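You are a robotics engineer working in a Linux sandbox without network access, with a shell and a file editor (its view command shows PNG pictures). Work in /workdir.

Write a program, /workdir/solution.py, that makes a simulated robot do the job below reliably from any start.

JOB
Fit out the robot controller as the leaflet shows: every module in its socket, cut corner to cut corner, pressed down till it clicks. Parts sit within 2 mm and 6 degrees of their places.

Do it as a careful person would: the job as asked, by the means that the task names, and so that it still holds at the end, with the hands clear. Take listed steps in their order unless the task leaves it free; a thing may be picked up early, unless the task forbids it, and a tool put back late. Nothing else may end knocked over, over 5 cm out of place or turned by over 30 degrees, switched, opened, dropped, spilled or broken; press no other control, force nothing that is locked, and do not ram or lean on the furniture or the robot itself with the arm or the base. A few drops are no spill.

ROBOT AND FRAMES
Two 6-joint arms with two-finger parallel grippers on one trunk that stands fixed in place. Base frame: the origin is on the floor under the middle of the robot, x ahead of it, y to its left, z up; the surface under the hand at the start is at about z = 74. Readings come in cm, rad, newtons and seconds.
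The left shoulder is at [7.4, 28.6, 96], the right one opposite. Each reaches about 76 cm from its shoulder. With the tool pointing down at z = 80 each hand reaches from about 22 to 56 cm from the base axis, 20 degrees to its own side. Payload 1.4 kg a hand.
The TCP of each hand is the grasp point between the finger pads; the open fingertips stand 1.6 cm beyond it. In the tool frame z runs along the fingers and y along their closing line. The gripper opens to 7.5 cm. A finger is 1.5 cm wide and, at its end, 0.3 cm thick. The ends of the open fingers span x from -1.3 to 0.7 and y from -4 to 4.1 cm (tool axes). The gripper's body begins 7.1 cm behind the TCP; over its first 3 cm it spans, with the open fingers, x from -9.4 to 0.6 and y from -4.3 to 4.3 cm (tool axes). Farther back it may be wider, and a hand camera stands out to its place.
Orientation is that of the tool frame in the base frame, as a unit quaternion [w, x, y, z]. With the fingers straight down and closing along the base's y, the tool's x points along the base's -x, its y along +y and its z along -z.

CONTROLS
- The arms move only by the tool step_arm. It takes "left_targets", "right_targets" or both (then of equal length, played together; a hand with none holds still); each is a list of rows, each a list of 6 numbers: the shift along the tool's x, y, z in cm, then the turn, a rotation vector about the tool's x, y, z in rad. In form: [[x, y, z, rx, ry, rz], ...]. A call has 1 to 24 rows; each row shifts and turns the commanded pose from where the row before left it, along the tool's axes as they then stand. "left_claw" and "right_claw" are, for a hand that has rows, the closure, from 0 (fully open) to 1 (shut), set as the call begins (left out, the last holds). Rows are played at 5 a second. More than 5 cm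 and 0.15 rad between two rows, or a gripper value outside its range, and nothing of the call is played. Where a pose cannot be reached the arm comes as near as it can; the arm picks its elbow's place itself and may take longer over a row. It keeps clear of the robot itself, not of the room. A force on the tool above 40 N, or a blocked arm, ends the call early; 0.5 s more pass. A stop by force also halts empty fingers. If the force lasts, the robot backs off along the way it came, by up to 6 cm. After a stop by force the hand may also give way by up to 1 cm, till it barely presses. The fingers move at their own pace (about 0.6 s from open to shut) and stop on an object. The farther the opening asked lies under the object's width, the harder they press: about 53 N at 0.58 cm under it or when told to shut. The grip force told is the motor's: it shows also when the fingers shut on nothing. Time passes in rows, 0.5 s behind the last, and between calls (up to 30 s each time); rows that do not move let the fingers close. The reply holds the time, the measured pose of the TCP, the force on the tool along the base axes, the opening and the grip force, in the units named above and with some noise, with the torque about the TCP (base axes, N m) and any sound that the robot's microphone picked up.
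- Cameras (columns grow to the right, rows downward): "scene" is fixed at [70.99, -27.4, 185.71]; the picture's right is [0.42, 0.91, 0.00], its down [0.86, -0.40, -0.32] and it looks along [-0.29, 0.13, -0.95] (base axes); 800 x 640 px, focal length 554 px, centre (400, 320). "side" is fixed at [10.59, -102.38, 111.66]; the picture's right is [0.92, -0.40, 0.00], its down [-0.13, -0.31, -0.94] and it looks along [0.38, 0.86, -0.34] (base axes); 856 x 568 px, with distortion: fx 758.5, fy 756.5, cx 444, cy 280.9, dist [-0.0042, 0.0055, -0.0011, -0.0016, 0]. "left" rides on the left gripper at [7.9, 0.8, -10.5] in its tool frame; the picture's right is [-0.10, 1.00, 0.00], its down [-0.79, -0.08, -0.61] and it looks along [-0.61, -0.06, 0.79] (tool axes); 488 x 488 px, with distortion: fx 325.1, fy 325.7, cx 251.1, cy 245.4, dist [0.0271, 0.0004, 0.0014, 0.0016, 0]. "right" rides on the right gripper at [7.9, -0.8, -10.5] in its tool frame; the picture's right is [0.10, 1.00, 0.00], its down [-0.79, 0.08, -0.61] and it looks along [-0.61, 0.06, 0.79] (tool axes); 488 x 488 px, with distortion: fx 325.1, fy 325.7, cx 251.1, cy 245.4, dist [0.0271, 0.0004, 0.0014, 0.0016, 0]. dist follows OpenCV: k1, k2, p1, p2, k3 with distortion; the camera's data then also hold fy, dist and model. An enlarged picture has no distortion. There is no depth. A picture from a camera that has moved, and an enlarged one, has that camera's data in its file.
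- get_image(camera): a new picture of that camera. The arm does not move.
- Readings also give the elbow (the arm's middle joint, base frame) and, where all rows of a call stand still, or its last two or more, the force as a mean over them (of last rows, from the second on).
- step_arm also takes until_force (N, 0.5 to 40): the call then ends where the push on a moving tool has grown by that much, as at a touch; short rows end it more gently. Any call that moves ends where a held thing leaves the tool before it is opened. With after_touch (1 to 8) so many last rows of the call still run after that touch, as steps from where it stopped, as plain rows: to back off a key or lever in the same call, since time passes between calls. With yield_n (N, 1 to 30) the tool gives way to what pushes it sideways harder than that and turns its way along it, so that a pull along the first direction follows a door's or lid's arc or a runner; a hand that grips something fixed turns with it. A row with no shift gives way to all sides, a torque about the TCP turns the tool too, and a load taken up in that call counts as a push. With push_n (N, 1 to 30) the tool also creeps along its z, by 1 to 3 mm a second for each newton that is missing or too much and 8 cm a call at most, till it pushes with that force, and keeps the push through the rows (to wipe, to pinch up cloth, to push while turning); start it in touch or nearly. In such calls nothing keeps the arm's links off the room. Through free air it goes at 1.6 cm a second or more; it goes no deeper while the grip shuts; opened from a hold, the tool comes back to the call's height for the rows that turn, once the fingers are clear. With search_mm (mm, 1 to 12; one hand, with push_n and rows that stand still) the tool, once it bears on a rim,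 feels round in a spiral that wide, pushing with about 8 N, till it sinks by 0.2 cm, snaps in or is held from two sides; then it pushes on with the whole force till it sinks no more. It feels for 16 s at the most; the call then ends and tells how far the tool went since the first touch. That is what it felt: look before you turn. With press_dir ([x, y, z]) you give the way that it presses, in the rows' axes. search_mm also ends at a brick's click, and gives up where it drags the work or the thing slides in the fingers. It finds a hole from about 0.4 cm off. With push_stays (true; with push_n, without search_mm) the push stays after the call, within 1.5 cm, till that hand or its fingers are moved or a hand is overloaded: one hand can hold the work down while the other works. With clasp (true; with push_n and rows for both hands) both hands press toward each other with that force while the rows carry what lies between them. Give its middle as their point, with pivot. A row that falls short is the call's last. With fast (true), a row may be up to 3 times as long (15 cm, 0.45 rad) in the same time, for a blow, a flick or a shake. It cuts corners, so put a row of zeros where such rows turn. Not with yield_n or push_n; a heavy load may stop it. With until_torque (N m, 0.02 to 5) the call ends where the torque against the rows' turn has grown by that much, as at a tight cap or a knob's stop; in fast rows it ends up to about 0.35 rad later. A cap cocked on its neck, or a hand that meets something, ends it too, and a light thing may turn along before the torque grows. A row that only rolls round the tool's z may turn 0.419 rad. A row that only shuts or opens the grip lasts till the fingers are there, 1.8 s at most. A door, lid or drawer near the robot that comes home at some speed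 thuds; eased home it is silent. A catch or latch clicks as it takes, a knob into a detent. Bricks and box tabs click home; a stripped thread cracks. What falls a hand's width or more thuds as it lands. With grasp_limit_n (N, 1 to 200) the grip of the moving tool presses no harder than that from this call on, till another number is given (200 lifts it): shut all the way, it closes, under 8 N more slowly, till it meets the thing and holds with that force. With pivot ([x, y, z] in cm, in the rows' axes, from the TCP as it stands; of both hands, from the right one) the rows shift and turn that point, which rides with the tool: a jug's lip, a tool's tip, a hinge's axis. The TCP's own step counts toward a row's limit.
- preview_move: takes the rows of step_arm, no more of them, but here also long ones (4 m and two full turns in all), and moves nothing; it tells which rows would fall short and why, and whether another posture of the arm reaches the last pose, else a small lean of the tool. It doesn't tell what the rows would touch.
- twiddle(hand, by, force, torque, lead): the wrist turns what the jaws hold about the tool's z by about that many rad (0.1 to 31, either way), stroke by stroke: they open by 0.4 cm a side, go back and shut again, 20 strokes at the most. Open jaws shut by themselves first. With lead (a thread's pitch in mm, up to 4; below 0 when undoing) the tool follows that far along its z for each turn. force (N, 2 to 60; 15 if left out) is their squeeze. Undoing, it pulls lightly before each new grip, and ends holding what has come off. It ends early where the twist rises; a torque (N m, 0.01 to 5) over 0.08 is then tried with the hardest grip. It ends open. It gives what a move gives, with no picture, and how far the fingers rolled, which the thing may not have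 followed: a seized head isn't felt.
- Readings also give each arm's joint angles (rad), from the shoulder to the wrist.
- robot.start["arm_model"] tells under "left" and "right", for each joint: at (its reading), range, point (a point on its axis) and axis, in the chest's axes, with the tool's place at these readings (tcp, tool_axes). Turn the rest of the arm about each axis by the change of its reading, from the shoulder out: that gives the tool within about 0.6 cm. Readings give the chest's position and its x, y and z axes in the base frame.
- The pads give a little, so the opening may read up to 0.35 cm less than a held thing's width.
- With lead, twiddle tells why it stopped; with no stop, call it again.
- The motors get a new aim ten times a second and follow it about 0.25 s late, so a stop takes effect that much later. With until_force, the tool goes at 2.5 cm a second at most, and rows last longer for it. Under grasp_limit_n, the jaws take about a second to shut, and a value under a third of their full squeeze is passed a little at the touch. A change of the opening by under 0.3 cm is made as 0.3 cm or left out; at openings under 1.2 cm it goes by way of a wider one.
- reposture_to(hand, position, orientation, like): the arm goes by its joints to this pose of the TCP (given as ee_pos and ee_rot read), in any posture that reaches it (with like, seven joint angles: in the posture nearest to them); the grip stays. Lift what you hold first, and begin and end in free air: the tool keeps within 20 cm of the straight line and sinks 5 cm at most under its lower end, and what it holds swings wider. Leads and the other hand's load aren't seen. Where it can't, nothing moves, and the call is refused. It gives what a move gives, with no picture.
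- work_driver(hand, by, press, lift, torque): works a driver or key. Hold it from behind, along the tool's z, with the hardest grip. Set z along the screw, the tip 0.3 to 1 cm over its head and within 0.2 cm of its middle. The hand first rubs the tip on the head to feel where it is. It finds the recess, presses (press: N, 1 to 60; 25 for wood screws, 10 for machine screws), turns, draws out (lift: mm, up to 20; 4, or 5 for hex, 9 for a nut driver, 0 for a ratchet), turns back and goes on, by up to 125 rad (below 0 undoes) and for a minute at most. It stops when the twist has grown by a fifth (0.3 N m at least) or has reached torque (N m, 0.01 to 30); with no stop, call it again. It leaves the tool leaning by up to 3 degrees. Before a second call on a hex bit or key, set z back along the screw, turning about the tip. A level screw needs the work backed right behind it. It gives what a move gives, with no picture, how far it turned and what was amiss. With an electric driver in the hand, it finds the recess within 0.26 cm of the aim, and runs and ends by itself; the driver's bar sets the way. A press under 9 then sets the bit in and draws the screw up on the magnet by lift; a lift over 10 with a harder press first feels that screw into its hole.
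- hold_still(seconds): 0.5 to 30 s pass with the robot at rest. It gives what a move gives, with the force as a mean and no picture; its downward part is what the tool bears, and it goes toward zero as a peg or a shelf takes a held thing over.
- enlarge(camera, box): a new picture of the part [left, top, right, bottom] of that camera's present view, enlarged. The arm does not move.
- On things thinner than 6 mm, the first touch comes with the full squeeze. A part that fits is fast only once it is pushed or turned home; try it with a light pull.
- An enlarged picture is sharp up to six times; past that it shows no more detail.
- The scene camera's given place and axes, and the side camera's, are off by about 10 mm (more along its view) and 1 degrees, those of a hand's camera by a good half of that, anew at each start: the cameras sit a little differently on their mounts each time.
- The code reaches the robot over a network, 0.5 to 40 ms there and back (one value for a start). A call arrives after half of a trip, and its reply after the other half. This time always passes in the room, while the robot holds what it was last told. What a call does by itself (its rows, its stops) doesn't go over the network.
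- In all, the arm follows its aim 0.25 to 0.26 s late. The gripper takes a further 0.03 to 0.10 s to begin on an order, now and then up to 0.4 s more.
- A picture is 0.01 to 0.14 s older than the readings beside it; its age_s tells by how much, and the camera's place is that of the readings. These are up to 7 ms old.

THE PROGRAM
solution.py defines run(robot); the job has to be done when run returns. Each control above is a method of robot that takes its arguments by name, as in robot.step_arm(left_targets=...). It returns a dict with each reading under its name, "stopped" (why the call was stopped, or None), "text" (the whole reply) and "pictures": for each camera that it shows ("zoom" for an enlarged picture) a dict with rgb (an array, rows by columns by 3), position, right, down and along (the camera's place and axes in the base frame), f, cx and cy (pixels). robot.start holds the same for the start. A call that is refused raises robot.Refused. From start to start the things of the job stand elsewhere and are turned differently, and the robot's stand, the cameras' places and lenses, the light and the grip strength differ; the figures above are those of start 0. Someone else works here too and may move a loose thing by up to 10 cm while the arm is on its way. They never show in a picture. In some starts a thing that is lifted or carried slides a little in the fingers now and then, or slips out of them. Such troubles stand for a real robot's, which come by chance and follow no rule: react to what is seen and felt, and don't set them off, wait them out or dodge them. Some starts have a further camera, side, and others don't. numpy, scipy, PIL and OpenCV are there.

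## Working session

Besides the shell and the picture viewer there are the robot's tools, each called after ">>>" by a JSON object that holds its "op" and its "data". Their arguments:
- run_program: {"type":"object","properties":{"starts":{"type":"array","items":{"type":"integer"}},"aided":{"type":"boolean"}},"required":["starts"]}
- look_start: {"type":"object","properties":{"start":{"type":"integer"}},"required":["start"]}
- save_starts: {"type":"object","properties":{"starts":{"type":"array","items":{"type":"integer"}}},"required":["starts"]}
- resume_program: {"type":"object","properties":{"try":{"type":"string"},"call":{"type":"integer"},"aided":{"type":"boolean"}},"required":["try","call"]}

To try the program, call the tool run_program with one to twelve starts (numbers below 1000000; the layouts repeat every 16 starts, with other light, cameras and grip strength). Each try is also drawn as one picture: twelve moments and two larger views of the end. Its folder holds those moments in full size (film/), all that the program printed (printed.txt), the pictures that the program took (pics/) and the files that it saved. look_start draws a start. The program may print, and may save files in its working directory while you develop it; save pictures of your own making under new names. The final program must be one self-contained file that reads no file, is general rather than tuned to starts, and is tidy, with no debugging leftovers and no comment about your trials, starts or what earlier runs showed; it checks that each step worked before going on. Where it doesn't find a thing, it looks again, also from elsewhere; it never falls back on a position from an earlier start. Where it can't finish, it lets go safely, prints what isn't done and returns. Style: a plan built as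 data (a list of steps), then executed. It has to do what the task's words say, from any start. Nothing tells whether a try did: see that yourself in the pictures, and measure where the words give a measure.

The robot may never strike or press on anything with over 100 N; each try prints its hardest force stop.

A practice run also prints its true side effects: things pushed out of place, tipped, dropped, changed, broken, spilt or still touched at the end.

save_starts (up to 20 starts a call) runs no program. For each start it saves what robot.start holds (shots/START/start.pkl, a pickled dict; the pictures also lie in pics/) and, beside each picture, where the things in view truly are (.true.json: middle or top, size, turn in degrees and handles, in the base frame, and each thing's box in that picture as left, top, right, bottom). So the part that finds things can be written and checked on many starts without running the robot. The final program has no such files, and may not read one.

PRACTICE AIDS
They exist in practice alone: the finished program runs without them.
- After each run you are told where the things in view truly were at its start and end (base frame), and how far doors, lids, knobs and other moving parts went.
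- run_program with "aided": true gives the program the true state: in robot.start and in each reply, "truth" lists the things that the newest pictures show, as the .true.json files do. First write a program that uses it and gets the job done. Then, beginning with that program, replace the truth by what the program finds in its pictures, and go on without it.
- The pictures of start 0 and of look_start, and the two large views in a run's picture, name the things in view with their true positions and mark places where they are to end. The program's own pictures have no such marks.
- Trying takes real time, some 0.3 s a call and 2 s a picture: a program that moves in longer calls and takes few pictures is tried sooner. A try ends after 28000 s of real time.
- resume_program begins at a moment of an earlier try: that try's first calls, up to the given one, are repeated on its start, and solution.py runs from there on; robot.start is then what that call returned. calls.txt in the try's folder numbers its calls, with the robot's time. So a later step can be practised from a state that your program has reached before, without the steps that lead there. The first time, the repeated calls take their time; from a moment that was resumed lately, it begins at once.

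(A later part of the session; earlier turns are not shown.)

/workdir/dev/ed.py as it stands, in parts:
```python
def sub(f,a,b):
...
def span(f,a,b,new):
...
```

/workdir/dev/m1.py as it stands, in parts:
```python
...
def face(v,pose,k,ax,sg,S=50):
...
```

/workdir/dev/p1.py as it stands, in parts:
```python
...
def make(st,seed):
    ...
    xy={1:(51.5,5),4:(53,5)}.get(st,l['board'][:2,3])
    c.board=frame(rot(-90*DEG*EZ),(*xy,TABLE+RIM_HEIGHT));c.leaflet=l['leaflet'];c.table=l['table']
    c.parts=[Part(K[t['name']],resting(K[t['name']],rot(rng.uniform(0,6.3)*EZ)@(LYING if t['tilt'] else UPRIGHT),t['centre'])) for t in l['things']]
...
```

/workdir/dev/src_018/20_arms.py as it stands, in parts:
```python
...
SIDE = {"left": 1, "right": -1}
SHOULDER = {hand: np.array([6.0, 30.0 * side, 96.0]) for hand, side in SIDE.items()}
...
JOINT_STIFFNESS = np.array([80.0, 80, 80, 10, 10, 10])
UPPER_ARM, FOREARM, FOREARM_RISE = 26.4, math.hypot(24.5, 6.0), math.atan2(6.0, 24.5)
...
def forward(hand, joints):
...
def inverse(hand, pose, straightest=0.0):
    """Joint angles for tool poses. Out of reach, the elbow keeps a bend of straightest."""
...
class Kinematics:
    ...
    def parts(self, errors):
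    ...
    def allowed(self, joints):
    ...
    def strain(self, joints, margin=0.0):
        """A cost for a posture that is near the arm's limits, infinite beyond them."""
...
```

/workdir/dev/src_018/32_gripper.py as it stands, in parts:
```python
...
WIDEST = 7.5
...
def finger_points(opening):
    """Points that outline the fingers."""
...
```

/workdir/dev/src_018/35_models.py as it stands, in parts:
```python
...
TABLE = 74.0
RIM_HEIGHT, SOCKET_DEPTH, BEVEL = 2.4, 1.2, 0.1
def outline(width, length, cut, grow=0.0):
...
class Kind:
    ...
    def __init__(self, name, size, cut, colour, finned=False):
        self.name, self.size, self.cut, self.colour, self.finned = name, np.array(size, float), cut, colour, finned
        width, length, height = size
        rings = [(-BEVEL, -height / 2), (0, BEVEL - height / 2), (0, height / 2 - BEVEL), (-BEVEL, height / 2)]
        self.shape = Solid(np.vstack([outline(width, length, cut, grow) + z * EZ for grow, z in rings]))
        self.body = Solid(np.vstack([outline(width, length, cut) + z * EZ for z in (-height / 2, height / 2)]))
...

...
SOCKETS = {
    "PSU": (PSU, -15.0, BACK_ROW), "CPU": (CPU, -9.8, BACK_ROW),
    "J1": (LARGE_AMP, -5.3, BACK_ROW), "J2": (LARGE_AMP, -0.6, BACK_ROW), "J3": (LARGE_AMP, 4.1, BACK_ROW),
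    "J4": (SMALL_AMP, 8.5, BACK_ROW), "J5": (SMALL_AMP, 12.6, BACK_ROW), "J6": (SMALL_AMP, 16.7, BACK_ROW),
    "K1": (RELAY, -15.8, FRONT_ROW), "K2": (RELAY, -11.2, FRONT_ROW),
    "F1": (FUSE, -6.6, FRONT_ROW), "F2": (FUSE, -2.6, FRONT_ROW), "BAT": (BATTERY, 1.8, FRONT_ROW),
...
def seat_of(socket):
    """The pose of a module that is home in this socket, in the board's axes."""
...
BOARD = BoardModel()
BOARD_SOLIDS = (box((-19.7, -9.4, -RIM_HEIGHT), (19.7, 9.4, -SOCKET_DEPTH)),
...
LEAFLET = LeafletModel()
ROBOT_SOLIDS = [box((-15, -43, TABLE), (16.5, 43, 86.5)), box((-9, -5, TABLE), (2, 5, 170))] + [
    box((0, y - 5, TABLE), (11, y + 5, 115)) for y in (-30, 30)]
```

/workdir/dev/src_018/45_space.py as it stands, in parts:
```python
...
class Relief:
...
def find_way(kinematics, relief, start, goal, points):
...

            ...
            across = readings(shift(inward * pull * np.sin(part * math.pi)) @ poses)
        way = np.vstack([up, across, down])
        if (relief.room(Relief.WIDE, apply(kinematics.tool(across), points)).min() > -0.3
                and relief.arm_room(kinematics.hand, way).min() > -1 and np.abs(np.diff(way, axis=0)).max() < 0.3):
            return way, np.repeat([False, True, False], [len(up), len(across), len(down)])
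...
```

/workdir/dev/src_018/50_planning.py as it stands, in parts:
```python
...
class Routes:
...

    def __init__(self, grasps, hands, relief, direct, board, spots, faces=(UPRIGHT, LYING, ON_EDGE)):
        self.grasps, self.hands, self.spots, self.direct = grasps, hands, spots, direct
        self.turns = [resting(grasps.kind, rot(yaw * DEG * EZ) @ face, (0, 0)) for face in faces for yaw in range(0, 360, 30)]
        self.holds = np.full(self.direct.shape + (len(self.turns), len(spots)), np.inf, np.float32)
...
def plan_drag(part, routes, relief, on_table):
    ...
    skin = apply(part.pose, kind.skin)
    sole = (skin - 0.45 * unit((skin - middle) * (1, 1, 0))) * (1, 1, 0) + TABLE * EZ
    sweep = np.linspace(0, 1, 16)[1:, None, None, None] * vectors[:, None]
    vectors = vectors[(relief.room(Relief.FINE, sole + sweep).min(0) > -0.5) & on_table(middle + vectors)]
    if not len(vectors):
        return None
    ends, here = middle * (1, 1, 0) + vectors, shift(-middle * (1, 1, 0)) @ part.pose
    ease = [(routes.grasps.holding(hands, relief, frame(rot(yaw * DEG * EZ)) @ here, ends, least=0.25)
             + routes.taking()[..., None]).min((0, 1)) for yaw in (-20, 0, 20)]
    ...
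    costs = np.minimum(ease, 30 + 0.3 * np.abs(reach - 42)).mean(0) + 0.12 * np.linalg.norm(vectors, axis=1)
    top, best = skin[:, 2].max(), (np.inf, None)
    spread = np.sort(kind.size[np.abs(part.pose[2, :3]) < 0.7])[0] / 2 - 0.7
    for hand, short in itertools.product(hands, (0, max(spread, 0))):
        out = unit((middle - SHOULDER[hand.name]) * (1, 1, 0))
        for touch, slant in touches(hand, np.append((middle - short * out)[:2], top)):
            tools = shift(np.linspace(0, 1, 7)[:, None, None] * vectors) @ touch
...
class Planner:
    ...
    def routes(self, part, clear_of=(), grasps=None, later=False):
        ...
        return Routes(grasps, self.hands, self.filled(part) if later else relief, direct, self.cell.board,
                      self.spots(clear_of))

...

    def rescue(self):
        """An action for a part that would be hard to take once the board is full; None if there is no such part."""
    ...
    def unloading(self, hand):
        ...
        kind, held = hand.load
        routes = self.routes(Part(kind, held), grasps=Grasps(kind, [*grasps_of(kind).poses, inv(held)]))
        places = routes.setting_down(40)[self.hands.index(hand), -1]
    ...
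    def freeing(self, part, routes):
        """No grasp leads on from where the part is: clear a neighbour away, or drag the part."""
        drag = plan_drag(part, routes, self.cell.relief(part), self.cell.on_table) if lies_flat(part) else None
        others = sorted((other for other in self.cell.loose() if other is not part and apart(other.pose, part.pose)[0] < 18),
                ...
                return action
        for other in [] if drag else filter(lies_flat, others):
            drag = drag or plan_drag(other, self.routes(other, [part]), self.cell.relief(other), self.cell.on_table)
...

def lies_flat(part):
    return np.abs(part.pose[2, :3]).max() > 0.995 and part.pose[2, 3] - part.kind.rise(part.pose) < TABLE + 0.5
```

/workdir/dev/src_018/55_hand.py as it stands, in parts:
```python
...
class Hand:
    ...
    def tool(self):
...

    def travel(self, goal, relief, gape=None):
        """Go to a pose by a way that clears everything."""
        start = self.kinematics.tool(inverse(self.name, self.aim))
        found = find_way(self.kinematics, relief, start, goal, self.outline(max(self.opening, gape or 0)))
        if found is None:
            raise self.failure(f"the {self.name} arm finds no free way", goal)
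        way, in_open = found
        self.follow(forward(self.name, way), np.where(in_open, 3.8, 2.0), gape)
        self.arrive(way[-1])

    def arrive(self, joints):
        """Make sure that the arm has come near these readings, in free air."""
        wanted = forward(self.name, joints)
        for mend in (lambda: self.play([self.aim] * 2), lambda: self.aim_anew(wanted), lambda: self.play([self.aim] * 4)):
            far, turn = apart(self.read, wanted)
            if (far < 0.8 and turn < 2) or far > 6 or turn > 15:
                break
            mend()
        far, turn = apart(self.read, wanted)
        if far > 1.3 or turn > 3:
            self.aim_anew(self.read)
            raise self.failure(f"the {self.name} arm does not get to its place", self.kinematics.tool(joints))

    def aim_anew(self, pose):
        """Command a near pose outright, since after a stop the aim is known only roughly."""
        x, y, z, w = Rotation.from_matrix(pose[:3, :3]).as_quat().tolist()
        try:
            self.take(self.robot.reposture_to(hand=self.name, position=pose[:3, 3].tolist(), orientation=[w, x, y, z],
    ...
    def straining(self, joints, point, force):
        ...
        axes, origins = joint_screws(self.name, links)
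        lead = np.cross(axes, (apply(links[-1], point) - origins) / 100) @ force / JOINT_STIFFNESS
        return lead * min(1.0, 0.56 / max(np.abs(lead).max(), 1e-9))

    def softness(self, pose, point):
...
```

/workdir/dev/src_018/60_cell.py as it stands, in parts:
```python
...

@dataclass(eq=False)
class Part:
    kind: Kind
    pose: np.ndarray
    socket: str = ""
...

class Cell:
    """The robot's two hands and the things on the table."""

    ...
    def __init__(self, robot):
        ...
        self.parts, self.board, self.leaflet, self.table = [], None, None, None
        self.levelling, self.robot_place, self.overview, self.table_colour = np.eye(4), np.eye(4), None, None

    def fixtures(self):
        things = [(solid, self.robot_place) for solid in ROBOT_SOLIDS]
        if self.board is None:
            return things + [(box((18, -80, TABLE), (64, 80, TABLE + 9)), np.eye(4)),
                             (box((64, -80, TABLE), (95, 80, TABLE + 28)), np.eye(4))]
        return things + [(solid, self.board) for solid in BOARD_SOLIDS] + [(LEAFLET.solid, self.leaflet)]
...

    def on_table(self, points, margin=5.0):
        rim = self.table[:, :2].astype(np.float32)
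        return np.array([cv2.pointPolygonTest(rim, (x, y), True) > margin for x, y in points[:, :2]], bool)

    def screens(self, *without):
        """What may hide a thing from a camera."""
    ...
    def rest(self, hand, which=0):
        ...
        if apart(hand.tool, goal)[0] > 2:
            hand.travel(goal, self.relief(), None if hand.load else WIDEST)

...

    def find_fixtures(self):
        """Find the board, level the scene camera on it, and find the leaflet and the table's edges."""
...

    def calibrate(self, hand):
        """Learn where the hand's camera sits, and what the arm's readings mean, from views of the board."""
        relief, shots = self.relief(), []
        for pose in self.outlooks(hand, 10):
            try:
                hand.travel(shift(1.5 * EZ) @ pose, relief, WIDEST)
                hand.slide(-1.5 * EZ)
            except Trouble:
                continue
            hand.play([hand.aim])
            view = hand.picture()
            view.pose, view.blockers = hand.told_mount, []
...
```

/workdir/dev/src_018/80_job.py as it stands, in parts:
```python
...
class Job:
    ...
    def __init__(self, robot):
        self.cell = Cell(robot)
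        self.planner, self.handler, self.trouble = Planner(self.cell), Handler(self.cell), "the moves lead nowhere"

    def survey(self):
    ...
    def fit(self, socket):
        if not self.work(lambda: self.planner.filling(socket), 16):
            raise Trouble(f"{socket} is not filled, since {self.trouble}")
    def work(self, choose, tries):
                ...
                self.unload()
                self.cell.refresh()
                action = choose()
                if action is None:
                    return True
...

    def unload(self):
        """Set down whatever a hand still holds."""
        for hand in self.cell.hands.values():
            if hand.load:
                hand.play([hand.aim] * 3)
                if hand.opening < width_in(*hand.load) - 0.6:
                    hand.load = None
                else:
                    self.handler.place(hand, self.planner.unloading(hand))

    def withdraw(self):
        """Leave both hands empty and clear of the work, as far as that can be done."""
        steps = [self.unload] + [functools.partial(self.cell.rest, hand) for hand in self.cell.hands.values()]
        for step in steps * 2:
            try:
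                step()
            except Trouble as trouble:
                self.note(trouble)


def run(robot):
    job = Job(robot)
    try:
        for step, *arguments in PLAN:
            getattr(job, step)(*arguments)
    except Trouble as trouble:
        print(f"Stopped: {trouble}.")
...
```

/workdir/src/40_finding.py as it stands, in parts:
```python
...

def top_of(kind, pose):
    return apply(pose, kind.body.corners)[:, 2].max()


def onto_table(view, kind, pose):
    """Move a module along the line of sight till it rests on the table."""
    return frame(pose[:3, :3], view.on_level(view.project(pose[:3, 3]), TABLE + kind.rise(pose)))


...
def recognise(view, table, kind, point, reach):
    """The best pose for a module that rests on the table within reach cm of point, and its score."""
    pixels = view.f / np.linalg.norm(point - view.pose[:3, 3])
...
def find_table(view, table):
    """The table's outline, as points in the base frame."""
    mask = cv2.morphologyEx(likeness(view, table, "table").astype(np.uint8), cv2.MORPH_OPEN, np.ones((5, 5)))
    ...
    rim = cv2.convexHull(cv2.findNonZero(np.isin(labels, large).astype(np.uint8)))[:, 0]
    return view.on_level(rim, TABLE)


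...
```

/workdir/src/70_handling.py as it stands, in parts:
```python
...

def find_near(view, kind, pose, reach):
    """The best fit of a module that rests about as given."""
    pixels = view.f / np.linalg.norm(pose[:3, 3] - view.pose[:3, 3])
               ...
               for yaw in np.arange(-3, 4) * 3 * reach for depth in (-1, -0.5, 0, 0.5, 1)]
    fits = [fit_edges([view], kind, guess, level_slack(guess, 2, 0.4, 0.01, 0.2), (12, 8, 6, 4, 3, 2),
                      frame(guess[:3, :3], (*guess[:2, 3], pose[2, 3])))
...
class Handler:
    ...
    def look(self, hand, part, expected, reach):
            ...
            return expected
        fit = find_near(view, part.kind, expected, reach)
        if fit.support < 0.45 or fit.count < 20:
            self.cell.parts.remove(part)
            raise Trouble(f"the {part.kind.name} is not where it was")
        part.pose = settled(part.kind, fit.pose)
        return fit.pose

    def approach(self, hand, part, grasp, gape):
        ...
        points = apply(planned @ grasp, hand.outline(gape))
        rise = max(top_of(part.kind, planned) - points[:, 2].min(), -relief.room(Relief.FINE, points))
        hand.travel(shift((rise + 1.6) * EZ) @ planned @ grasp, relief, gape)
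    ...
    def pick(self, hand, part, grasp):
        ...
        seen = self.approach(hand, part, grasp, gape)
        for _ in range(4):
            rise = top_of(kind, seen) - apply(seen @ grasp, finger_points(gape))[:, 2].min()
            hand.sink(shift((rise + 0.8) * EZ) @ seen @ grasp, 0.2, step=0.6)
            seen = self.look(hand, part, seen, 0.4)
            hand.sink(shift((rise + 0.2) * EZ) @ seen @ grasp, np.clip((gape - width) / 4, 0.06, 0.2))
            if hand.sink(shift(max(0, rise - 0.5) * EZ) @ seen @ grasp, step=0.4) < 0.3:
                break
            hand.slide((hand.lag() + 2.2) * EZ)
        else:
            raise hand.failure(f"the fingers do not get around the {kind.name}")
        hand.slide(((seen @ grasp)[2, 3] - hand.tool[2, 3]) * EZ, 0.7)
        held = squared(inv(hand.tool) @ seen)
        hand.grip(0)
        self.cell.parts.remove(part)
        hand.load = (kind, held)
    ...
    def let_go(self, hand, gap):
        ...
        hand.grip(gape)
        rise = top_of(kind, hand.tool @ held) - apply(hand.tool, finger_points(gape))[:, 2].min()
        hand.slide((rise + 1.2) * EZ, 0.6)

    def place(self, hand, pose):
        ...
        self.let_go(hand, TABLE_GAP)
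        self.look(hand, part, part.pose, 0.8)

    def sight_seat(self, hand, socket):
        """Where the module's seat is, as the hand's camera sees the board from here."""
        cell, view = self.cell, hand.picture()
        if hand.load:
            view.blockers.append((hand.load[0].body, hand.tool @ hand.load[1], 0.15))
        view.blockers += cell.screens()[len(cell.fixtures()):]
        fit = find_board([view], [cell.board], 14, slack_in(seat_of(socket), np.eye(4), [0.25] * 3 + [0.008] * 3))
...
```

View /workdir/v/a.png

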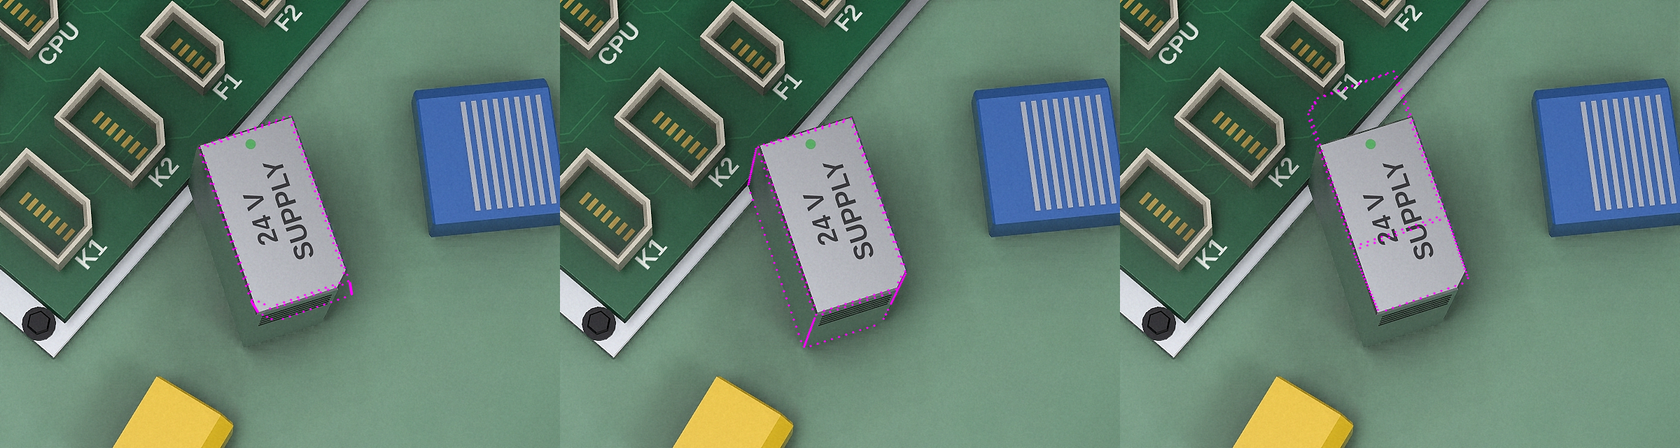

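```bash
cd /workdir/dev; python - <<'E'
from ed import *
# --- models, space
sub('35_models.py','box((-15, -43, TABLE), (16.5, 43, 86.5))','box((-15, -44, TABLE), (19, 44, 86.5))')
sub('35_models.py','''        width, length, height = size
        rings''','''        width, length, height = size
        self.weight = 0.0095 * width * length * height
        rings''')
sub('45_space.py','''        way = np.vstack([up, across, down])
        if (relief.room(Relief.WIDE, apply(kinematics.tool(across), points)).min() > -0.3
                and relief.arm_room(kinematics.hand, way).min() > -1 and np.abs(np.diff(way, axis=0)).max() < 0.3):''','''        way = np.vstack([up, across, down])
        if (relief.room(Relief.WIDE, apply(kinematics.tool(across), points)).min() > -0.3
                and relief.arm_room(kinematics.hand, across).min() > -1 and np.abs(np.diff(way, axis=0)).max() < 0.3):''')
# --- finding
sub('40_finding.py','''def top_of(kind, pose):
    return apply(pose, kind.body.corners)[:, 2].max()
''','''def rests_flat(kind, pose):
    return np.abs(pose[2, :3]).max() > math.cos(3.5 * DEG) and pose[2, 3] - kind.rise(pose) < TABLE + 0.7


def reach_over(kind, pose, points, way=EZ):
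    """How far points have to go along a way to be past a module."""
    return (apply(pose, kind.body.corners) @ way).max() - (points @ way).min()


def top_at(kind, pose, spot):
    """The point of a module's top that lies over a spot."""
    normals, spot = kind.body.normals @ pose[:3, :3].T, np.array([spot[0], spot[1], 0])
    upward = normals[:, 2] > 0.01
    return spot + EZ * ((normals @ (pose[:3, 3] - spot) - kind.body.offsets)[upward] / normals[upward, 2]).min()
''')
sub('40_finding.py','''def onto_table(view, kind, pose):
    """Move a module along the line of sight till it rests on the table."""
    return frame(pose[:3, :3], view.on_level(view.project(pose[:3, 3]), TABLE + kind.rise(pose)))
''','''def onto_table(view, kind, pose, over=0.0):
    """Move a module along the line of sight till it rests on the table, or so many cm over it."""
    return frame(pose[:3, :3], view.on_level(view.project(pose[:3, 3]), TABLE + kind.rise(pose) + over))
''')
sub('40_finding.py','"""The best pose for a module that rests on the table within reach cm of point, and its score."""','"""Scores and poses, the best first, for a module that rests on the table within reach cm of point."""')
sub('40_finding.py','''    """The table's outline, as points in the base frame."""''','''    """The table's edges, as lines (outward normal, offset) in the base frame."""''')
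sub('40_finding.py','    return view.on_level(rim, TABLE)\n','    return ConvexHull(view.on_level(rim, TABLE)[:, :2]).equations\n')
# --- planning
sub('50_planning.py','''    def __init__(self, grasps, hands, relief, direct, board, spots, faces=(UPRIGHT, LYING, ON_EDGE)):
        self.grasps, self.hands, self.spots, self.direct = grasps, hands, spots, direct
''','''    def __init__(self, grasps, hands, relief, direct, board, spots, present):
        self.grasps, self.hands, self.spots, self.direct = grasps, hands, spots, direct
        faces = [UPRIGHT, LYING, ON_EDGE]
        faces += [present] * all(face[2] @ present[2] < 0.9 for face in faces)
''')
sub('50_planning.py','''                      self.spots(clear_of))''','''                      self.spots(clear_of), settled(part.kind, part.pose)[:3, :3])''')
sub('50_planning.py','''    sole = (skin - 0.45 * unit((skin - middle) * (1, 1, 0))) * (1, 1, 0) + TABLE * EZ
    sweep = np.linspace(0, 1, 16)[1:, None, None, None] * vectors[:, None]
    vectors = vectors[(relief.room(Relief.FINE, sole + sweep).min(0) > -0.5) & on_table(middle + vectors)]
''','''    core = skin - 0.45 * unit((skin - middle) * (1, 1, 0))
    sweep = np.linspace(0, 1, 16)[1:, None, None, None] * vectors[:, None]
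    sunk = 0 if rests_flat(kind, part.pose) else min(0, relief.room(Relief.FINE, core))
    vectors = vectors[(relief.room(Relief.FINE, core + sweep).min(0) > sunk - 0.5) & on_table(middle + vectors)]
''')
sub('50_planning.py','''    ends, here = middle * (1, 1, 0) + vectors, shift(-middle * (1, 1, 0)) @ part.pose
''','''    ends, here = middle * (1, 1, 0) + vectors, shift(-middle * (1, 1, 0)) @ settled(kind, part.pose)
''')
sub('50_planning.py','''    top, best = skin[:, 2].max(), (np.inf, None)
    spread = np.sort(kind.size[np.abs(part.pose[2, :3]) < 0.7])[0] / 2 - 0.7
''','''    best, spread = (np.inf, None), kind.size[np.abs(here[2, :3]) < 0.7].min() / 2 - 0.7
''')
sub('50_planning.py','np.append((middle - short * out)[:2], top)','top_at(kind, part.pose, middle - short * out)')
sub('50_planning.py','''    def rescue(self):''','''    def tidying(self):
        """An action for a part that has come to lie on or against something; None if there is no such part."""
        for part in self.cell.loose():
            if not rests_flat(part.kind, part.pose):
                routes = self.routes(part, later=True)
                return self.aside(part, routes) or self.freeing(part, routes)
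        return None

    def rescue(self):''')
sub('50_planning.py',"self.cell.on_table) if lies_flat(part) else None","self.cell.on_table)")
sub('50_planning.py',"for other in [] if drag else filter(lies_flat, others):","for other in others:")
span('50_planning.py','\n\ndef lies_flat',None,'')
sub('50_planning.py','routes = self.routes(Part(kind, held), grasps','routes = self.routes(Part(kind, hand.tool @ held), grasps')
# --- hand
span('55_hand.py','    def travel(self','    def aim_anew','''    def travel(self, goal, relief, gape=None):
        """Go to a pose by a way that clears everything."""
        aimed = inverse(self.name, self.aim)
        start = self.kinematics.tool(aimed - self.bearing(aimed))
        found = find_way(self.kinematics, relief, start, goal, self.outline(max(self.opening, gape or 0)))
        if found is None:
            raise self.failure(f"the {self.name} arm finds no free way", goal)
        way, in_open = found
        aims = self.kinematics.allowed(way + self.bearing(way))
        aims[:, 2] = np.maximum(aims[:, 2], FOREARM_RISE + 5 * DEG)
        self.follow(forward(self.name, aims), np.where(in_open, 3.8, 2.0), gape)
        self.arrive(way[-1])

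    def arrive(self, joints):
        """Make sure that the arm has come near these readings, in free air."""
        wanted, aim = forward(self.name, joints), self.aim
        for mend in (lambda: self.play([self.aim] * 2), lambda: self.aim_anew(aim), lambda: self.play([self.aim] * 4)):
            far, turn = apart(self.read, wanted)
            if (far < 0.8 and turn < 2) or far > 6 or turn > 15:
                break
            mend()
        far, turn = apart(self.read, wanted)
        if far > 1.5 or turn > 3.5:
            self.aim_anew(self.read)
            raise self.failure(f"the {self.name} arm does not get to its place", self.kinematics.tool(joints))

''')
sub('55_hand.py','''        lead = np.cross(axes, (apply(links[-1], point) - origins) / 100) @ force / JOINT_STIFFNESS
        return lead * min(1.0, 0.56 / max(np.abs(lead).max(), 1e-9))
''','''        lead = np.cross(axes, ((links[-1] @ (*point, 1))[..., None, :3] - origins) / 100) @ force / JOINT_STIFFNESS
        return lead * min(1.0, 0.56 / max(np.abs(lead).max(), 1e-9))

    def bearing(self, joints):
        """The lead that bears the load's weight."""
        return self.straining(joints, self.load[1][:3, 3], self.load[0].weight * EZ) if self.load else 0.0
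''')
# --- handling
sub('70_handling.py','''    fits = [fit_edges([view], kind, guess, level_slack(guess, 2, 0.4, 0.01, 0.2), (12, 8, 6, 4, 3, 2),''','''    fits = [fit_edges([view], kind, guess, level_slack(guess, 2, 0.4, tilt, 0.2), (12, 8, 6, 4, 3, 2),''')
sub('70_handling.py','''def find_near(view, kind, pose, reach):
    """The best fit of a module that rests about as given."""''','''def find_near(view, kind, pose, reach, tilt):
    """The best fit of a module that rests about as given: within reach cm, and tilted by some rad at most."""''')
sub('70_handling.py','''        fit = find_near(view, part.kind, expected, reach)
''','''        flat = rests_flat(part.kind, part.pose)
        fit = find_near(view, part.kind, expected, reach, 0.01 if flat else 0.03)
''')
sub('70_handling.py','''        part.pose = settled(part.kind, fit.pose)
''','''        part.pose = settled(part.kind, fit.pose) if flat else fit.pose
''')
sub('70_handling.py','rise = max(top_of(part.kind, planned) - points[:, 2].min(), -relief','rise = max(reach_over(part.kind, planned, points), -relief')
span('70_handling.py','        for _ in range(4):\n            rise = top_of','        held = squared(inv(hand.tool) @ seen)','''        for _ in range(4):
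            across = (seen @ grasp)[:3, 1]
            up = unit(EZ - across * across[2])
            rise = reach_over(kind, seen, apply(seen @ grasp, finger_points(gape)), up)
            hand.sink(shift((rise + 0.8) * up) @ seen @ grasp, 0.2, step=0.6)
            seen = self.look(hand, part, seen, 0.4)
            hand.sink(shift((rise + 0.2) * up) @ seen @ grasp, np.clip((gape - width) / 4, 0.06, 0.2))
            if hand.sink(shift(max(0, rise - 0.5) * up) @ seen @ grasp, step=0.4) < 0.3:
                break
            hand.slide((hand.lag() + 2.2) * EZ)
        else:
            raise hand.failure(f"the fingers do not get around the {kind.name}")
        hand.slide(((seen @ grasp)[2, 3] - hand.tool[2, 3]) / up[2] * up, 0.7)
''')
sub('70_handling.py','''        rise = top_of(kind, hand.tool @ held) - apply(hand.tool, finger_points(gape))[:, 2].min()
        hand.slide((rise + 1.2) * EZ, 0.6)''','''        hand.slide((reach_over(kind, hand.tool @ held, apply(hand.tool, finger_points(gape))) + 1.2) * EZ, 0.6)''')
sub('70_handling.py','''        self.look(hand, part, part.pose, 0.8)
''','''        self.look(hand, part, part.pose, 0.8)
        return part

    def lower(self, hand):
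        """Set the load down on whatever is under it."""
        hand.touch_down(25, step=0.5)
        self.let_go(hand, TABLE_GAP)
''')
# --- cell
span('60_cell.py','    def on_table(self','    def screens','''    def on_table(self, points, margin=5.0):
        return (points[..., :2] @ self.table[:, :2].T + self.table[:, 2]).max(-1) < -margin

''')
sub('60_cell.py','''        self.levelling, self.robot_place, self.overview, self.table_colour = np.eye(4), np.eye(4), None, None
''','''        self.levelling, self.robot_place, self.overview, self.table_colour = np.eye(4), np.eye(4), None, None
        self.first_tints, self.sought = None, []
''')
sub('60_cell.py','''            return things + [(box((18, -80, TABLE), (64, 80, TABLE + 9)), np.eye(4)),
                             (box((64, -80, TABLE), (95, 80, TABLE + 28)), np.eye(4))]''','''            return things + [UNSEEN, (box((64, -80, TABLE), (95, 80, TABLE + 28)), np.eye(4))]''')
sub('60_cell.py','''

@dataclass(eq=False)
class Part:''','''
# The room that modules may take up whose places are not known.
UNSEEN = (box((18, -80, TABLE), (85, 80, TABLE + 9)), np.eye(4))
LOOKOUTS = np.array([(x, y, TABLE + 2) for x, y in ((52, 10), (52, -10), (33, 0), (38, 35), (38, -35), (62, 38), (62, -38),
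                                                    (68, 0))])


@dataclass(eq=False)
class Part:''')
sub('60_cell.py','hand.travel(goal, self.relief(), None if hand.load else WIDEST)','hand.travel(goal, Relief([UNSEEN], self.relief()), None if hand.load else WIDEST)')
span('60_cell.py','    def find_fixtures(self','    def calibrate','''    def spot_board(self, slack):
        """The board's pose as the scene camera sees it; None if it is not made out."""
        def screened(views, board):
            for view in views:
                view.blockers = [(part.kind.body, board @ seat_of(part.socket), 0.1) for part in self.parts if part.socket]
            return views

        known = [] if self.board is None else [self.board]
        for guess in known + board_guesses(self.overview, self.table_colour):
            turned = [guess @ frame(rot(yaw * DEG * EZ), z * EZ) for yaw in np.arange(-6, 7, 1.5) for z in (-2, 0, 2)]
            views = [self.look_at(guess[:3, 3], 21)]
            fit = find_board(screened(views, guess), turned, 60, (3, 3, 3, 0.03, 0.03, 0.1))
            if fit.support > 0.35:
                views += [self.look_at(apply(fit.pose, x * EX), 11) for x in (-9, 9)]
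                fit = fit_edges(screened(views, fit.pose), BOARD, fit.pose, slack, (6, 4, 3, 2, 2),
                                level_board(fit.pose) if known else None)
                if fit.support > 0.45:
                    return fit.pose
        return None

    def find_fixtures(self):
        """Find the board, level the scene camera on it, and find the leaflet and the table's edges."""
        seen = self.spot_board((3, 3, 3, 0.05, 0.05, 0.1))
        if seen is not None:
            board = level_board(seen)
            self.levelling = board @ inv(seen) @ self.levelling
            self.overview.pose = board @ inv(seen) @ self.overview.pose
            self.leaflet = find_leaflet(self.overview, self.table_colour, board)
            if self.leaflet is not None:
                self.board, self.table = board, find_table(self.overview, self.table_colour)
                self.first_tints = tints(self.overview, self.table_colour)

    def check_board(self):
        """Follow the board if it has been moved."""
        seen = self.spot_board((3, 3, 0.05, 0.002, 0.002, 0.1))
        if seen is not None and max(np.divide(apart(level_board(seen), self.board), (0.4, 0.8))) > 1:
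            self.board = level_board(seen)
            for part in self.parts:
                part.pose = self.seat(part.socket) if part.socket else part.pose

    def missing(self):
        wanted = [kind for kind, _, _ in SOCKETS.values()]
        for kind in [part.kind for part in self.parts] + [hand.load[0] for hand in self.hands.values() if hand.load]:
            wanted.remove(kind)
        return wanted

    def unexplained(self, view, table, colour, parts):
        """How well each pixel fits a module of a colour, leaving out the fixtures and some parts."""
        grid = np.stack(np.meshgrid(*map(np.arange, view.size)), -1)
        mask = self.on_table(view.on_level(grid, TABLE), 0).astype(np.uint8)
        if view is self.overview:
            (tint, light), (first_tint, first_light) = tints(view, table), self.first_tints
            changed = (np.abs(tint - first_tint) > 0.2) | (np.abs(light - first_light) > 0.25)
            off_board = np.ones_like(mask)
            for solid in BOARD_SOLIDS:
                blot(off_board, view, solid, self.board, 0.4)
            mask &= off_board | changed
        for solid, pose in self.fixtures() + [(part.kind.body, part.pose) for part in parts]:
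            if solid not in BOARD_SOLIDS:
                blot(mask, view, solid, pose, 0.4)
        return likeness(view, table, colour) * mask

    def search(self):
        """Look in the scene camera's view for the missing modules that rest on the table."""
        view, table = self.overview, self.table_colour
        pixels = view.f / (view.pose[2, 3] - TABLE)
        for colour in dict.fromkeys(kind.colour for kind in self.missing()):
            wanted = [kind for kind in self.missing() if kind.colour == colour]
            fitting, finds, chosen = self.unexplained(view, table, colour, self.parts), [], []
            for _ in range(len(wanted) + 8):
                patch = peak(fitting, pixels, max(kind.size[1] for kind in wanted))
                if patch is None:
                    break
                point = view.on_level(patch, TABLE + 2)
                near = self.look_at(point, 7.5)
                near.blockers += self.screens()
                options = {kind: recognise(near, table, kind, point, 3)[0] for kind in dict.fromkeys(wanted)}
                kind, (score, pose) = max(options.items(), key=lambda option: option[1][0])
                cv2.circle(fitting, np.int32(patch), int(1.5 * pixels), 0, -1)
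                if score > 0.5 and all(apart(pose, other)[0] > 1.3 for _, other in finds):
                    finds.append((options, pose))
                    blot(fitting, view, kind.body, pose, 0.5)
                    scores = np.array([[options[kind][0] for kind in wanted] for options, _ in finds])
                    chosen = [(wanted[k], *finds[i][0][wanted[k]]) for i, k in zip(*linear_sum_assignment(-scores))]
                    if sum(score > 0.65 for _, score, _ in chosen) == len(wanted):
                        break
            self.parts += [Part(kind, pose) for kind, score, pose in chosen if score > 0.5]

    def survey(self):
        """With the arms out of the way, find the board, the leaflet and the modules."""
        for which in range(len(self.RESTS)):
            for hand in self.hands.values():
                self.rest(hand, which)
            self.look_over()
            if self.board is None:
                self.find_fixtures()
            if self.board is not None:
                self.search()
                if not self.missing():
                    break
        if self.board is None:
            raise Trouble("the board and its leaflet are not found")

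    def glance(self):
        """Strike off the parts in whose place the scene camera shows bare table."""
        self.look_over()
        for part in self.loose():
            inner = self.overview.project(apply(part.pose, 0.6 * part.kind.skin))[:, None]
            bare, own = (self.overview.colours(inner, likeness(self.overview, self.table_colour, colour)).mean()
                         for colour in ("table", part.kind.colour))
            if bare > 0.6 and own < 0.1:
                self.parts.remove(part)

    def outlooks(self, hand, targets, distances, relief, tilts=(-10, 5, 20, 32)):
        """Tool poses, in reach and in the open, from which the hand's camera looks down at one of some targets."""
        poses = []
        for target, tilt, lean, roll, far in itertools.product(targets, tilts, (-25, 0, 25), (-80, -40, 0, 40, 80), distances):
            out = target - SHOULDER[hand.name]
            turn = tool_pose(None, math.atan2(out[1], out[0]) / DEG, tilt, lean, roll)
            sight = turn[:3, :3] @ SIGHT
            if sight[2] < -0.6:
                poses.append(shift(target - far * sight - turn[:3, :3] @ hand.mount[:3, 3]) @ turn)
        poses = np.array(poses)
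        joints = hand.kinematics.joints(poses)
        return poses[(hand.kinematics.strain(joints, 2 * DEG) + hand.dislike(poses) < 1)
                     & (relief.room(Relief.LINKS, apply(poses, hand.outline(WIDEST))) > 0)
                     & (relief.arm_room(hand.name, joints) > 1) & (poses[:, 1, 3] * SIDE[hand.name] > -15)]

    def visit(self, hand, poses, relief):
        """Bring the hand to rest at one pose after another; gives a turn at each that it gets to."""
        self.make_way_for(hand)
        for pose in poses:
            try:
                hand.travel(shift(1.5 * EZ) @ pose, relief, WIDEST)
                hand.slide(-1.5 * EZ)
            except Trouble:
                continue
            hand.play([hand.aim])
            yield

''')
sub('60_cell.py','''        relief, shots = self.relief(), []
        for pose in self.outlooks(hand, 10):
            try:
                hand.travel(shift(1.5 * EZ) @ pose, relief, WIDEST)
                hand.slide(-1.5 * EZ)
            except Trouble:
                continue
            hand.play([hand.aim])
            view = hand.picture()''','''        relief, shots = self.relief(), []
        poses = self.outlooks(hand, apply(self.board, np.array([(x, -2, 0) for x in (-9, 0, 9)])), (23, 31), relief)
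        for _ in self.visit(hand, poses[varied(hand.kinematics.joints(poses) * (2, 1, 1, 1, 1, 0.4), 10)], relief):
            view = hand.picture()''')
sub('60_cell.py','''class Cell:
''','''def level_board(pose):
    return frame(rot(math.atan2(pose[1, 0], pose[0, 0]) * EZ), (*pose[:2, 3], TABLE + RIM_HEIGHT))


def varied(features, count):
    """The indices of some rows that are as unlike as may be, in the order of a short tour."""
    picks = [int(np.argmin(np.linalg.norm(features - np.median(features, 0), axis=1)))]
    while len(picks) < count:
        picks.append(int(np.linalg.norm(features[:, None] - features[picks], axis=2).min(1).argmax()))
    tour = picks[:1]
    while len(tour) < len(set(picks)):
        tour.append(min(set(picks) - set(tour), key=lambda i: np.abs(features[i] - features[tour[-1]]).max()))
    return tour


class Cell:
''')
sub('60_cell.py','''LOOKOUTS = np.array([(x, y, TABLE + 2) for x, y in ((52, 10), (52, -10), (33, 0), (38, 35), (38, -35), (62, 38), (62, -38),
                                                    (68, 0))])
''','''# The line of sight, in the tool's axes, that passes clear of the fingers.
SIGHT = unit(np.array([-0.36, 0, 0.93]))
''')
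sub('60_cell.py','self.first_tints, self.sought = None, []','self.first_tints = None')
open('/workdir/src/65_seeking.py','w').write('''
# ---------------------------------------------------------------- finding a module that has been moved or has fallen

LOOKOUTS = ((52, 10), (52, -10), (33, 0), (38, 35), (38, -35), (62, 38), (62, -38), (68, 0))


class Seeker:
    """Looks for modules wherever and however they may lie, and makes sure of each find with a hand's camera."""

    def __init__(self, cell):
        self.cell, self.given_up = cell, []

    def seek(self):
        cell = self.cell
        if cell.missing() not in ([], self.given_up):
            for vantage in self.vantages():
                self.comb(*vantage)
                if not cell.missing():
                    break
        self.given_up = cell.missing()

    def vantages(self):
        """Views of the table, each with the table's colour and a means to get a closer view of a place."""
        cell = self.cell
        for which in (0, 2):
            for hand in cell.hands.values():
                cell.rest(hand, which)
            cell.look_over()
            cell.check_board()
            yield cell.overview, cell.table_colour, cell.look_at
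        relief = Relief([UNSEEN], cell.relief())
        for x, y in LOOKOUTS:
            hand = cell.hands["left" if y > 0 else "right"]
            poses = cell.outlooks(hand, [np.array([x, y, TABLE + 2])], (33,), relief)
            for _ in cell.visit(hand, sorted(poses, key=lambda pose: pose[2, :3] @ SIGHT)[:1], relief):
                view = hand.picture()
                yield view, table_colour(view), hand.close_up

    def comb(self, view, table, closer):
        """Examine the places in a view that look most like a missing module."""
        leads = [lead for kind in dict.fromkeys(self.cell.missing()) for lead in self.leads(view, table, closer, kind)]
        for _, kind, guesses in sorted(leads, key=lambda lead: -lead[0])[:len(self.cell.missing()) + 2]:
            if kind in self.cell.missing() and any(map(self.vacant, guesses)):
                fit = self.examine(kind, guesses)
                if fit.support > 0.5 and self.vacant(fit.pose):
                    self.cell.parts.append(self.part_at(kind, fit.pose))

    def leads(self, view, table, closer, kind):
        """For each patch of a module's colour: a score, the module's kind and the poses that it may have there."""
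        cell, relief = self.cell, self.cell.relief()
        fitting = cell.unexplained(view, table, kind.colour,
                                   [part for part in cell.parts if kind.colour in ("plain", part.kind.colour)])
        pixels = view.f / np.linalg.norm(view.on_level(view.size / 2, TABLE) - view.pose[:3, 3])
        for _ in range(4):
            patch = peak(fitting, pixels, kind.size[1])
            if patch is None:
                return
            cv2.circle(fitting, np.int32(patch), int(max(2.0, 0.8 * kind.body.radius) * pixels), 0, -1)
            below = TABLE - relief.room(Relief.WIDE, view.on_level(patch[None], TABLE + 3)) + 1.2
            point = view.on_level(patch, (TABLE + below) / 2 + 2)
            near = closer(point, kind.body.radius + 3.5)
            found = recognise(near, table, kind, point, 3)[:3] + recognise_tumbled(near, table, kind, point, 3)
            found = [(score, pose) for score, pose in found if score > 0.4]
            if found:
                best = max(score for score, _ in found)
                heights = np.arange(0, below - TABLE + 1.6, 1.0)
                yield best, kind, [onto_table(near, kind, pose, over) for _, pose in found for over in heights]
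                if best > 0.8 and self.cell.missing().count(kind) == 1:
                    return

    def vacant(self, pose):
        return all(part.kind.body.gap(apply(inv(part.pose), pose[:3, 3])) > 0.3 for part in self.cell.parts)

    def examine(self, kind, guesses):
        """Look at a place from several sides; gives the best fit of a module there."""
        cell, places = self.cell, np.array(guesses)[:, :3, 3]
        point, screens = np.median(places, 0), cell.screens()
        relief = Relief([(kind.body, guesses[0])], cell.relief())
        options = []
        for hand in cell.hands.values():
            poses = cell.outlooks(hand, [point], (21 + kind.body.radius, 30 + kind.body.radius), relief, (-40, -25, -10, 5, 20, 32))
            clear = [not any(solid.hides(*apply(inv(pose), np.array([eye, point + EZ]))) for solid, pose, _ in screens)
                     for eye in (poses @ hand.mount)[:, :3, 3]]
            options.append((hand, poses[clear] if any(clear) else poses))
        hand, poses = max(options, key=lambda option: len(option[1]))
        if not len(poses):
            return Fit(guesses[0])
        half, views = kind.body.radius + 1.5 + np.percentile(np.linalg.norm(places - point, axis=1), 80), []
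        for _ in cell.visit(hand, poses[varied(poses[:, :3, :3] @ SIGHT, 4)], Relief([UNSEEN], relief)):
            views.append(hand.close_up(point, half))
            views[-1].blockers += [screen for screen in screens if screen[0] is not BOARD_SOLIDS[1]]
        return identify(views, kind, guesses)

    def part_at(self, kind, pose):
        for socket in self.cell.empty():
            off = six_of(inv(self.cell.seat(socket)) @ pose)
            if SOCKETS[socket][0] is kind and np.all(np.abs(off) < (0.35, 0.35, 0.85, 0.08, 0.08, 0.08)):
                return Part(kind, self.cell.seat(socket), socket)
        return Part(kind, settled(kind, pose) if rests_flat(kind, pose) else pose)
''')
# --- job
sub('80_job.py','''        self.planner, self.handler, self.trouble = Planner(self.cell), Handler(self.cell), "the moves lead nowhere"
''','''        self.planner, self.handler, self.seeker = Planner(self.cell), Handler(self.cell), Seeker(self.cell)
        self.trouble = "the moves lead nowhere"
''')
sub('80_job.py','''        if not self.work(lambda: self.planner.filling(socket), 16):''','''        self.seeker.given_up = []
        if not self.work(lambda: self.planner.filling(socket), 24):''')
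sub('80_job.py','''                self.cell.refresh()
                action = choose()
''','''                self.cell.glance()
                self.seeker.seek()
                action = self.planner.tidying() or choose()
''')
span('80_job.py','    def unload(self','def run','''    def unload(self):
        """Set down whatever a hand still holds, to be looked at anew."""
        for hand in self.cell.hands.values():
            if hand.load:
                hand.play([hand.aim] * 3)
                if hand.opening < width_in(*hand.load) - 0.6:
                    hand.load = None
                else:
                    self.cell.parts.remove(self.handler.place(hand, self.planner.unloading(hand)))

    def withdraw(self):
        """Leave both hands empty and clear of the work, as far as that can be done."""
        def release(hand):
            if hand.load:
                self.handler.lower(hand)

        hands = self.cell.hands.values()
        steps = [self.unload] * 3 + [functools.partial(step, hand) for step in (release, self.cell.rest) * 2 for hand in hands]
        for step in steps:
            try:
                step()
            except Trouble as trouble:
                self.note(trouble)


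''')
E
grep -n "top_of\|lies_flat\|refresh" ../src/*.py; sed -i "s/c.table=l\['table'\]/c.table=ConvexHull(l['table'][:,:2]).equations/" p1.py; (python p1.py 1 0 1 2 3 4 5 6 7 > /tmp/p1a.txt 2>&1 &) ; python p1.py 1 8 9 10 11 12 13 14 15 > /tmp/p1b.txt 2>&1; sleep 20; cat /tmp/p1a.txt /tmp/p1b.txt | grep -v "^  " ; grep -h TROUBLE /tmp/p1?.txt | cut -c1-250
```

```text
0 moves 34 fail 0 24s 289 MB
1 moves 34 fail 0 30s 362 MB
2 moves 34 fail 0 25s 362 MB
3 moves 34 fail 0 21s 362 MB
4 moves 33 fail 0 28s 362 MB
5 moves 37 fail 0 30s 371 MB
6 moves 30 fail 1 28s 371 MB
7 moves 33 fail 0 24s 371 MB
8 moves 31 fail 1 26s 310 MB
9 moves 34 fail 0 21s 310 MB
10 moves 36 fail 0 31s 358 MB
11 moves 37 fail 0 30s 358 MB
12 moves 36 fail 0 29s 358 MB
13 moves 30 fail 0 21s 358 MB
14 moves 34 fail 0 27s 360 MB
15 moves 33 fail 0 24s 360 MB
  back [fuse ca(53,21)+x141]lz90>(38,3)+x120 TROUBLE the large amplifier is out of reach 4.0s
  J3 TROUBLE the large amplifier is out of reach 1.3s
  back [power s(68,39)+x170]lz90>(29,36)+x-90 TROUBLE the large amplifier is out of reach 2.5s
  J3 TROUBLE the large amplifier is out of reach 1.2s
```

```bash
cd /workdir/dev; wc -l ../src/*.py | tail -15; python p1.py 1 6 | cut -c1-220 | head -8; python p1.py 1 8 | cut -c1-220 | head -7; python - <<'E'
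import pickle
L=pickle.load(open('layouts.pkl','rb'))
for s in (6,8): print(s,L[s]['board'][:2,3].round(1),[(t['name'][:7],[round(v) for v in t['centre'][:2]]) for t in L[s]['things']])
E
```

```text
   128 ../src/10_geometry.py
   153 ../src/20_arms.py
   225 ../src/30_views.py
    55 ../src/32_gripper.py
   128 ../src/35_models.py
   268 ../src/40_finding.py
    82 ../src/45_space.py
   299 ../src/50_planning.py
   232 ../src/55_hand.py
   267 ../src/60_cell.py
    99 ../src/65_seeking.py
   230 ../src/70_handling.py
    95 ../src/80_job.py
  2261 total
  back [fuse ca(53,21)+x141]lz90>(38,3)+x120 TROUBLE the large amplifier is out of reach 4.3s
  PSU [power s(41,36)+x-83]lz90>(26,33)-y60 [power s(26,33)-y60]lx45>HOME 1.0s
  CPU [process(46,-38)+x-21]ry60>(47,21)+z-120 [process(47,21)+z-120]lx30>HOME 1.0s
  J1 [large a(48,48)+x106]ly40>(29,24)+z0 [large a(29,24)+z0]rx35>HOME 1.0s
  J2 [large a(34,14)+x120]lz90>(35,12)+x150 [large a(35,12)+x150]ry40>HOME 1.0s
  J3 TROUBLE the large amplifier is out of reach 1.1s
  J4 [small a(66,-32)+x92]ry40>HOME 0.1s
  J5 [small a(32,-12)+x-176]ry40>HOME 0.0s
  back [power s(68,39)+x170]lz90>(29,36)+x-90 TROUBLE the large amplifier is out of reach 2.2s
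  PSU [power s(29,36)+x-90]ly55>(53,33)+z180 [power s(53,33)+z180]lx20>HOME 0.5s
  CPU [process(63,-30)+x-14]rz90>(26,15)-y60 [process(26,15)-y60]lx45>HOME 0.8s
  J1 [large a(34,48)+x-53]lz90>(26,30)-y30 [large a(26,30)-y30]lx45>HOME 0.9s
  J2 [large a(35,10)+x37]ly45>(35,9)+z-120 [large a(35,9)+z-120]lx30>HOME 1.0s
  J3 TROUBLE the large amplifier is out of reach 1.1s
  J4 [small a(46,-27)+x116]ry40>HOME 0.2s
6 [54. -5.] [('power s', [41, 36]), ('process', [46, -38]), ('large a', [48, 48]), ('small a', [32, -12]), ('large a', [64, 9]), ('small a', [58, -42]), ('large a', [34, 14]), ('small a', [66, -32]), ('safety ', [58, 30]), ('fuse ca', [71, 31]), ('safety ', [57, 40]), ('fuse ca', [53, 21]), ('backup ', [33, -36]), ('green t', [48, -47]), ('red ter', [40, -50]), ('grey te', [69, -50])]
8 [51.  5.] [('power s', [68, 39]), ('process', [63, -30]), ('large a', [35, 10]), ('small a', [46, -27]), ('large a', [34, 48]), ('small a', [50, -46]), ('large a', [64, 23]), ('small a', [25, -24]), ('safety ', [46, 34]), ('fuse ca', [54, 43]), ('safety ', [52, 51]), ('fuse ca', [27, 24]), ('backup ', [30, -8]), ('green t', [38, -23]), ('red ter', [66, -47]), ('grey te', [70, -39])]
```

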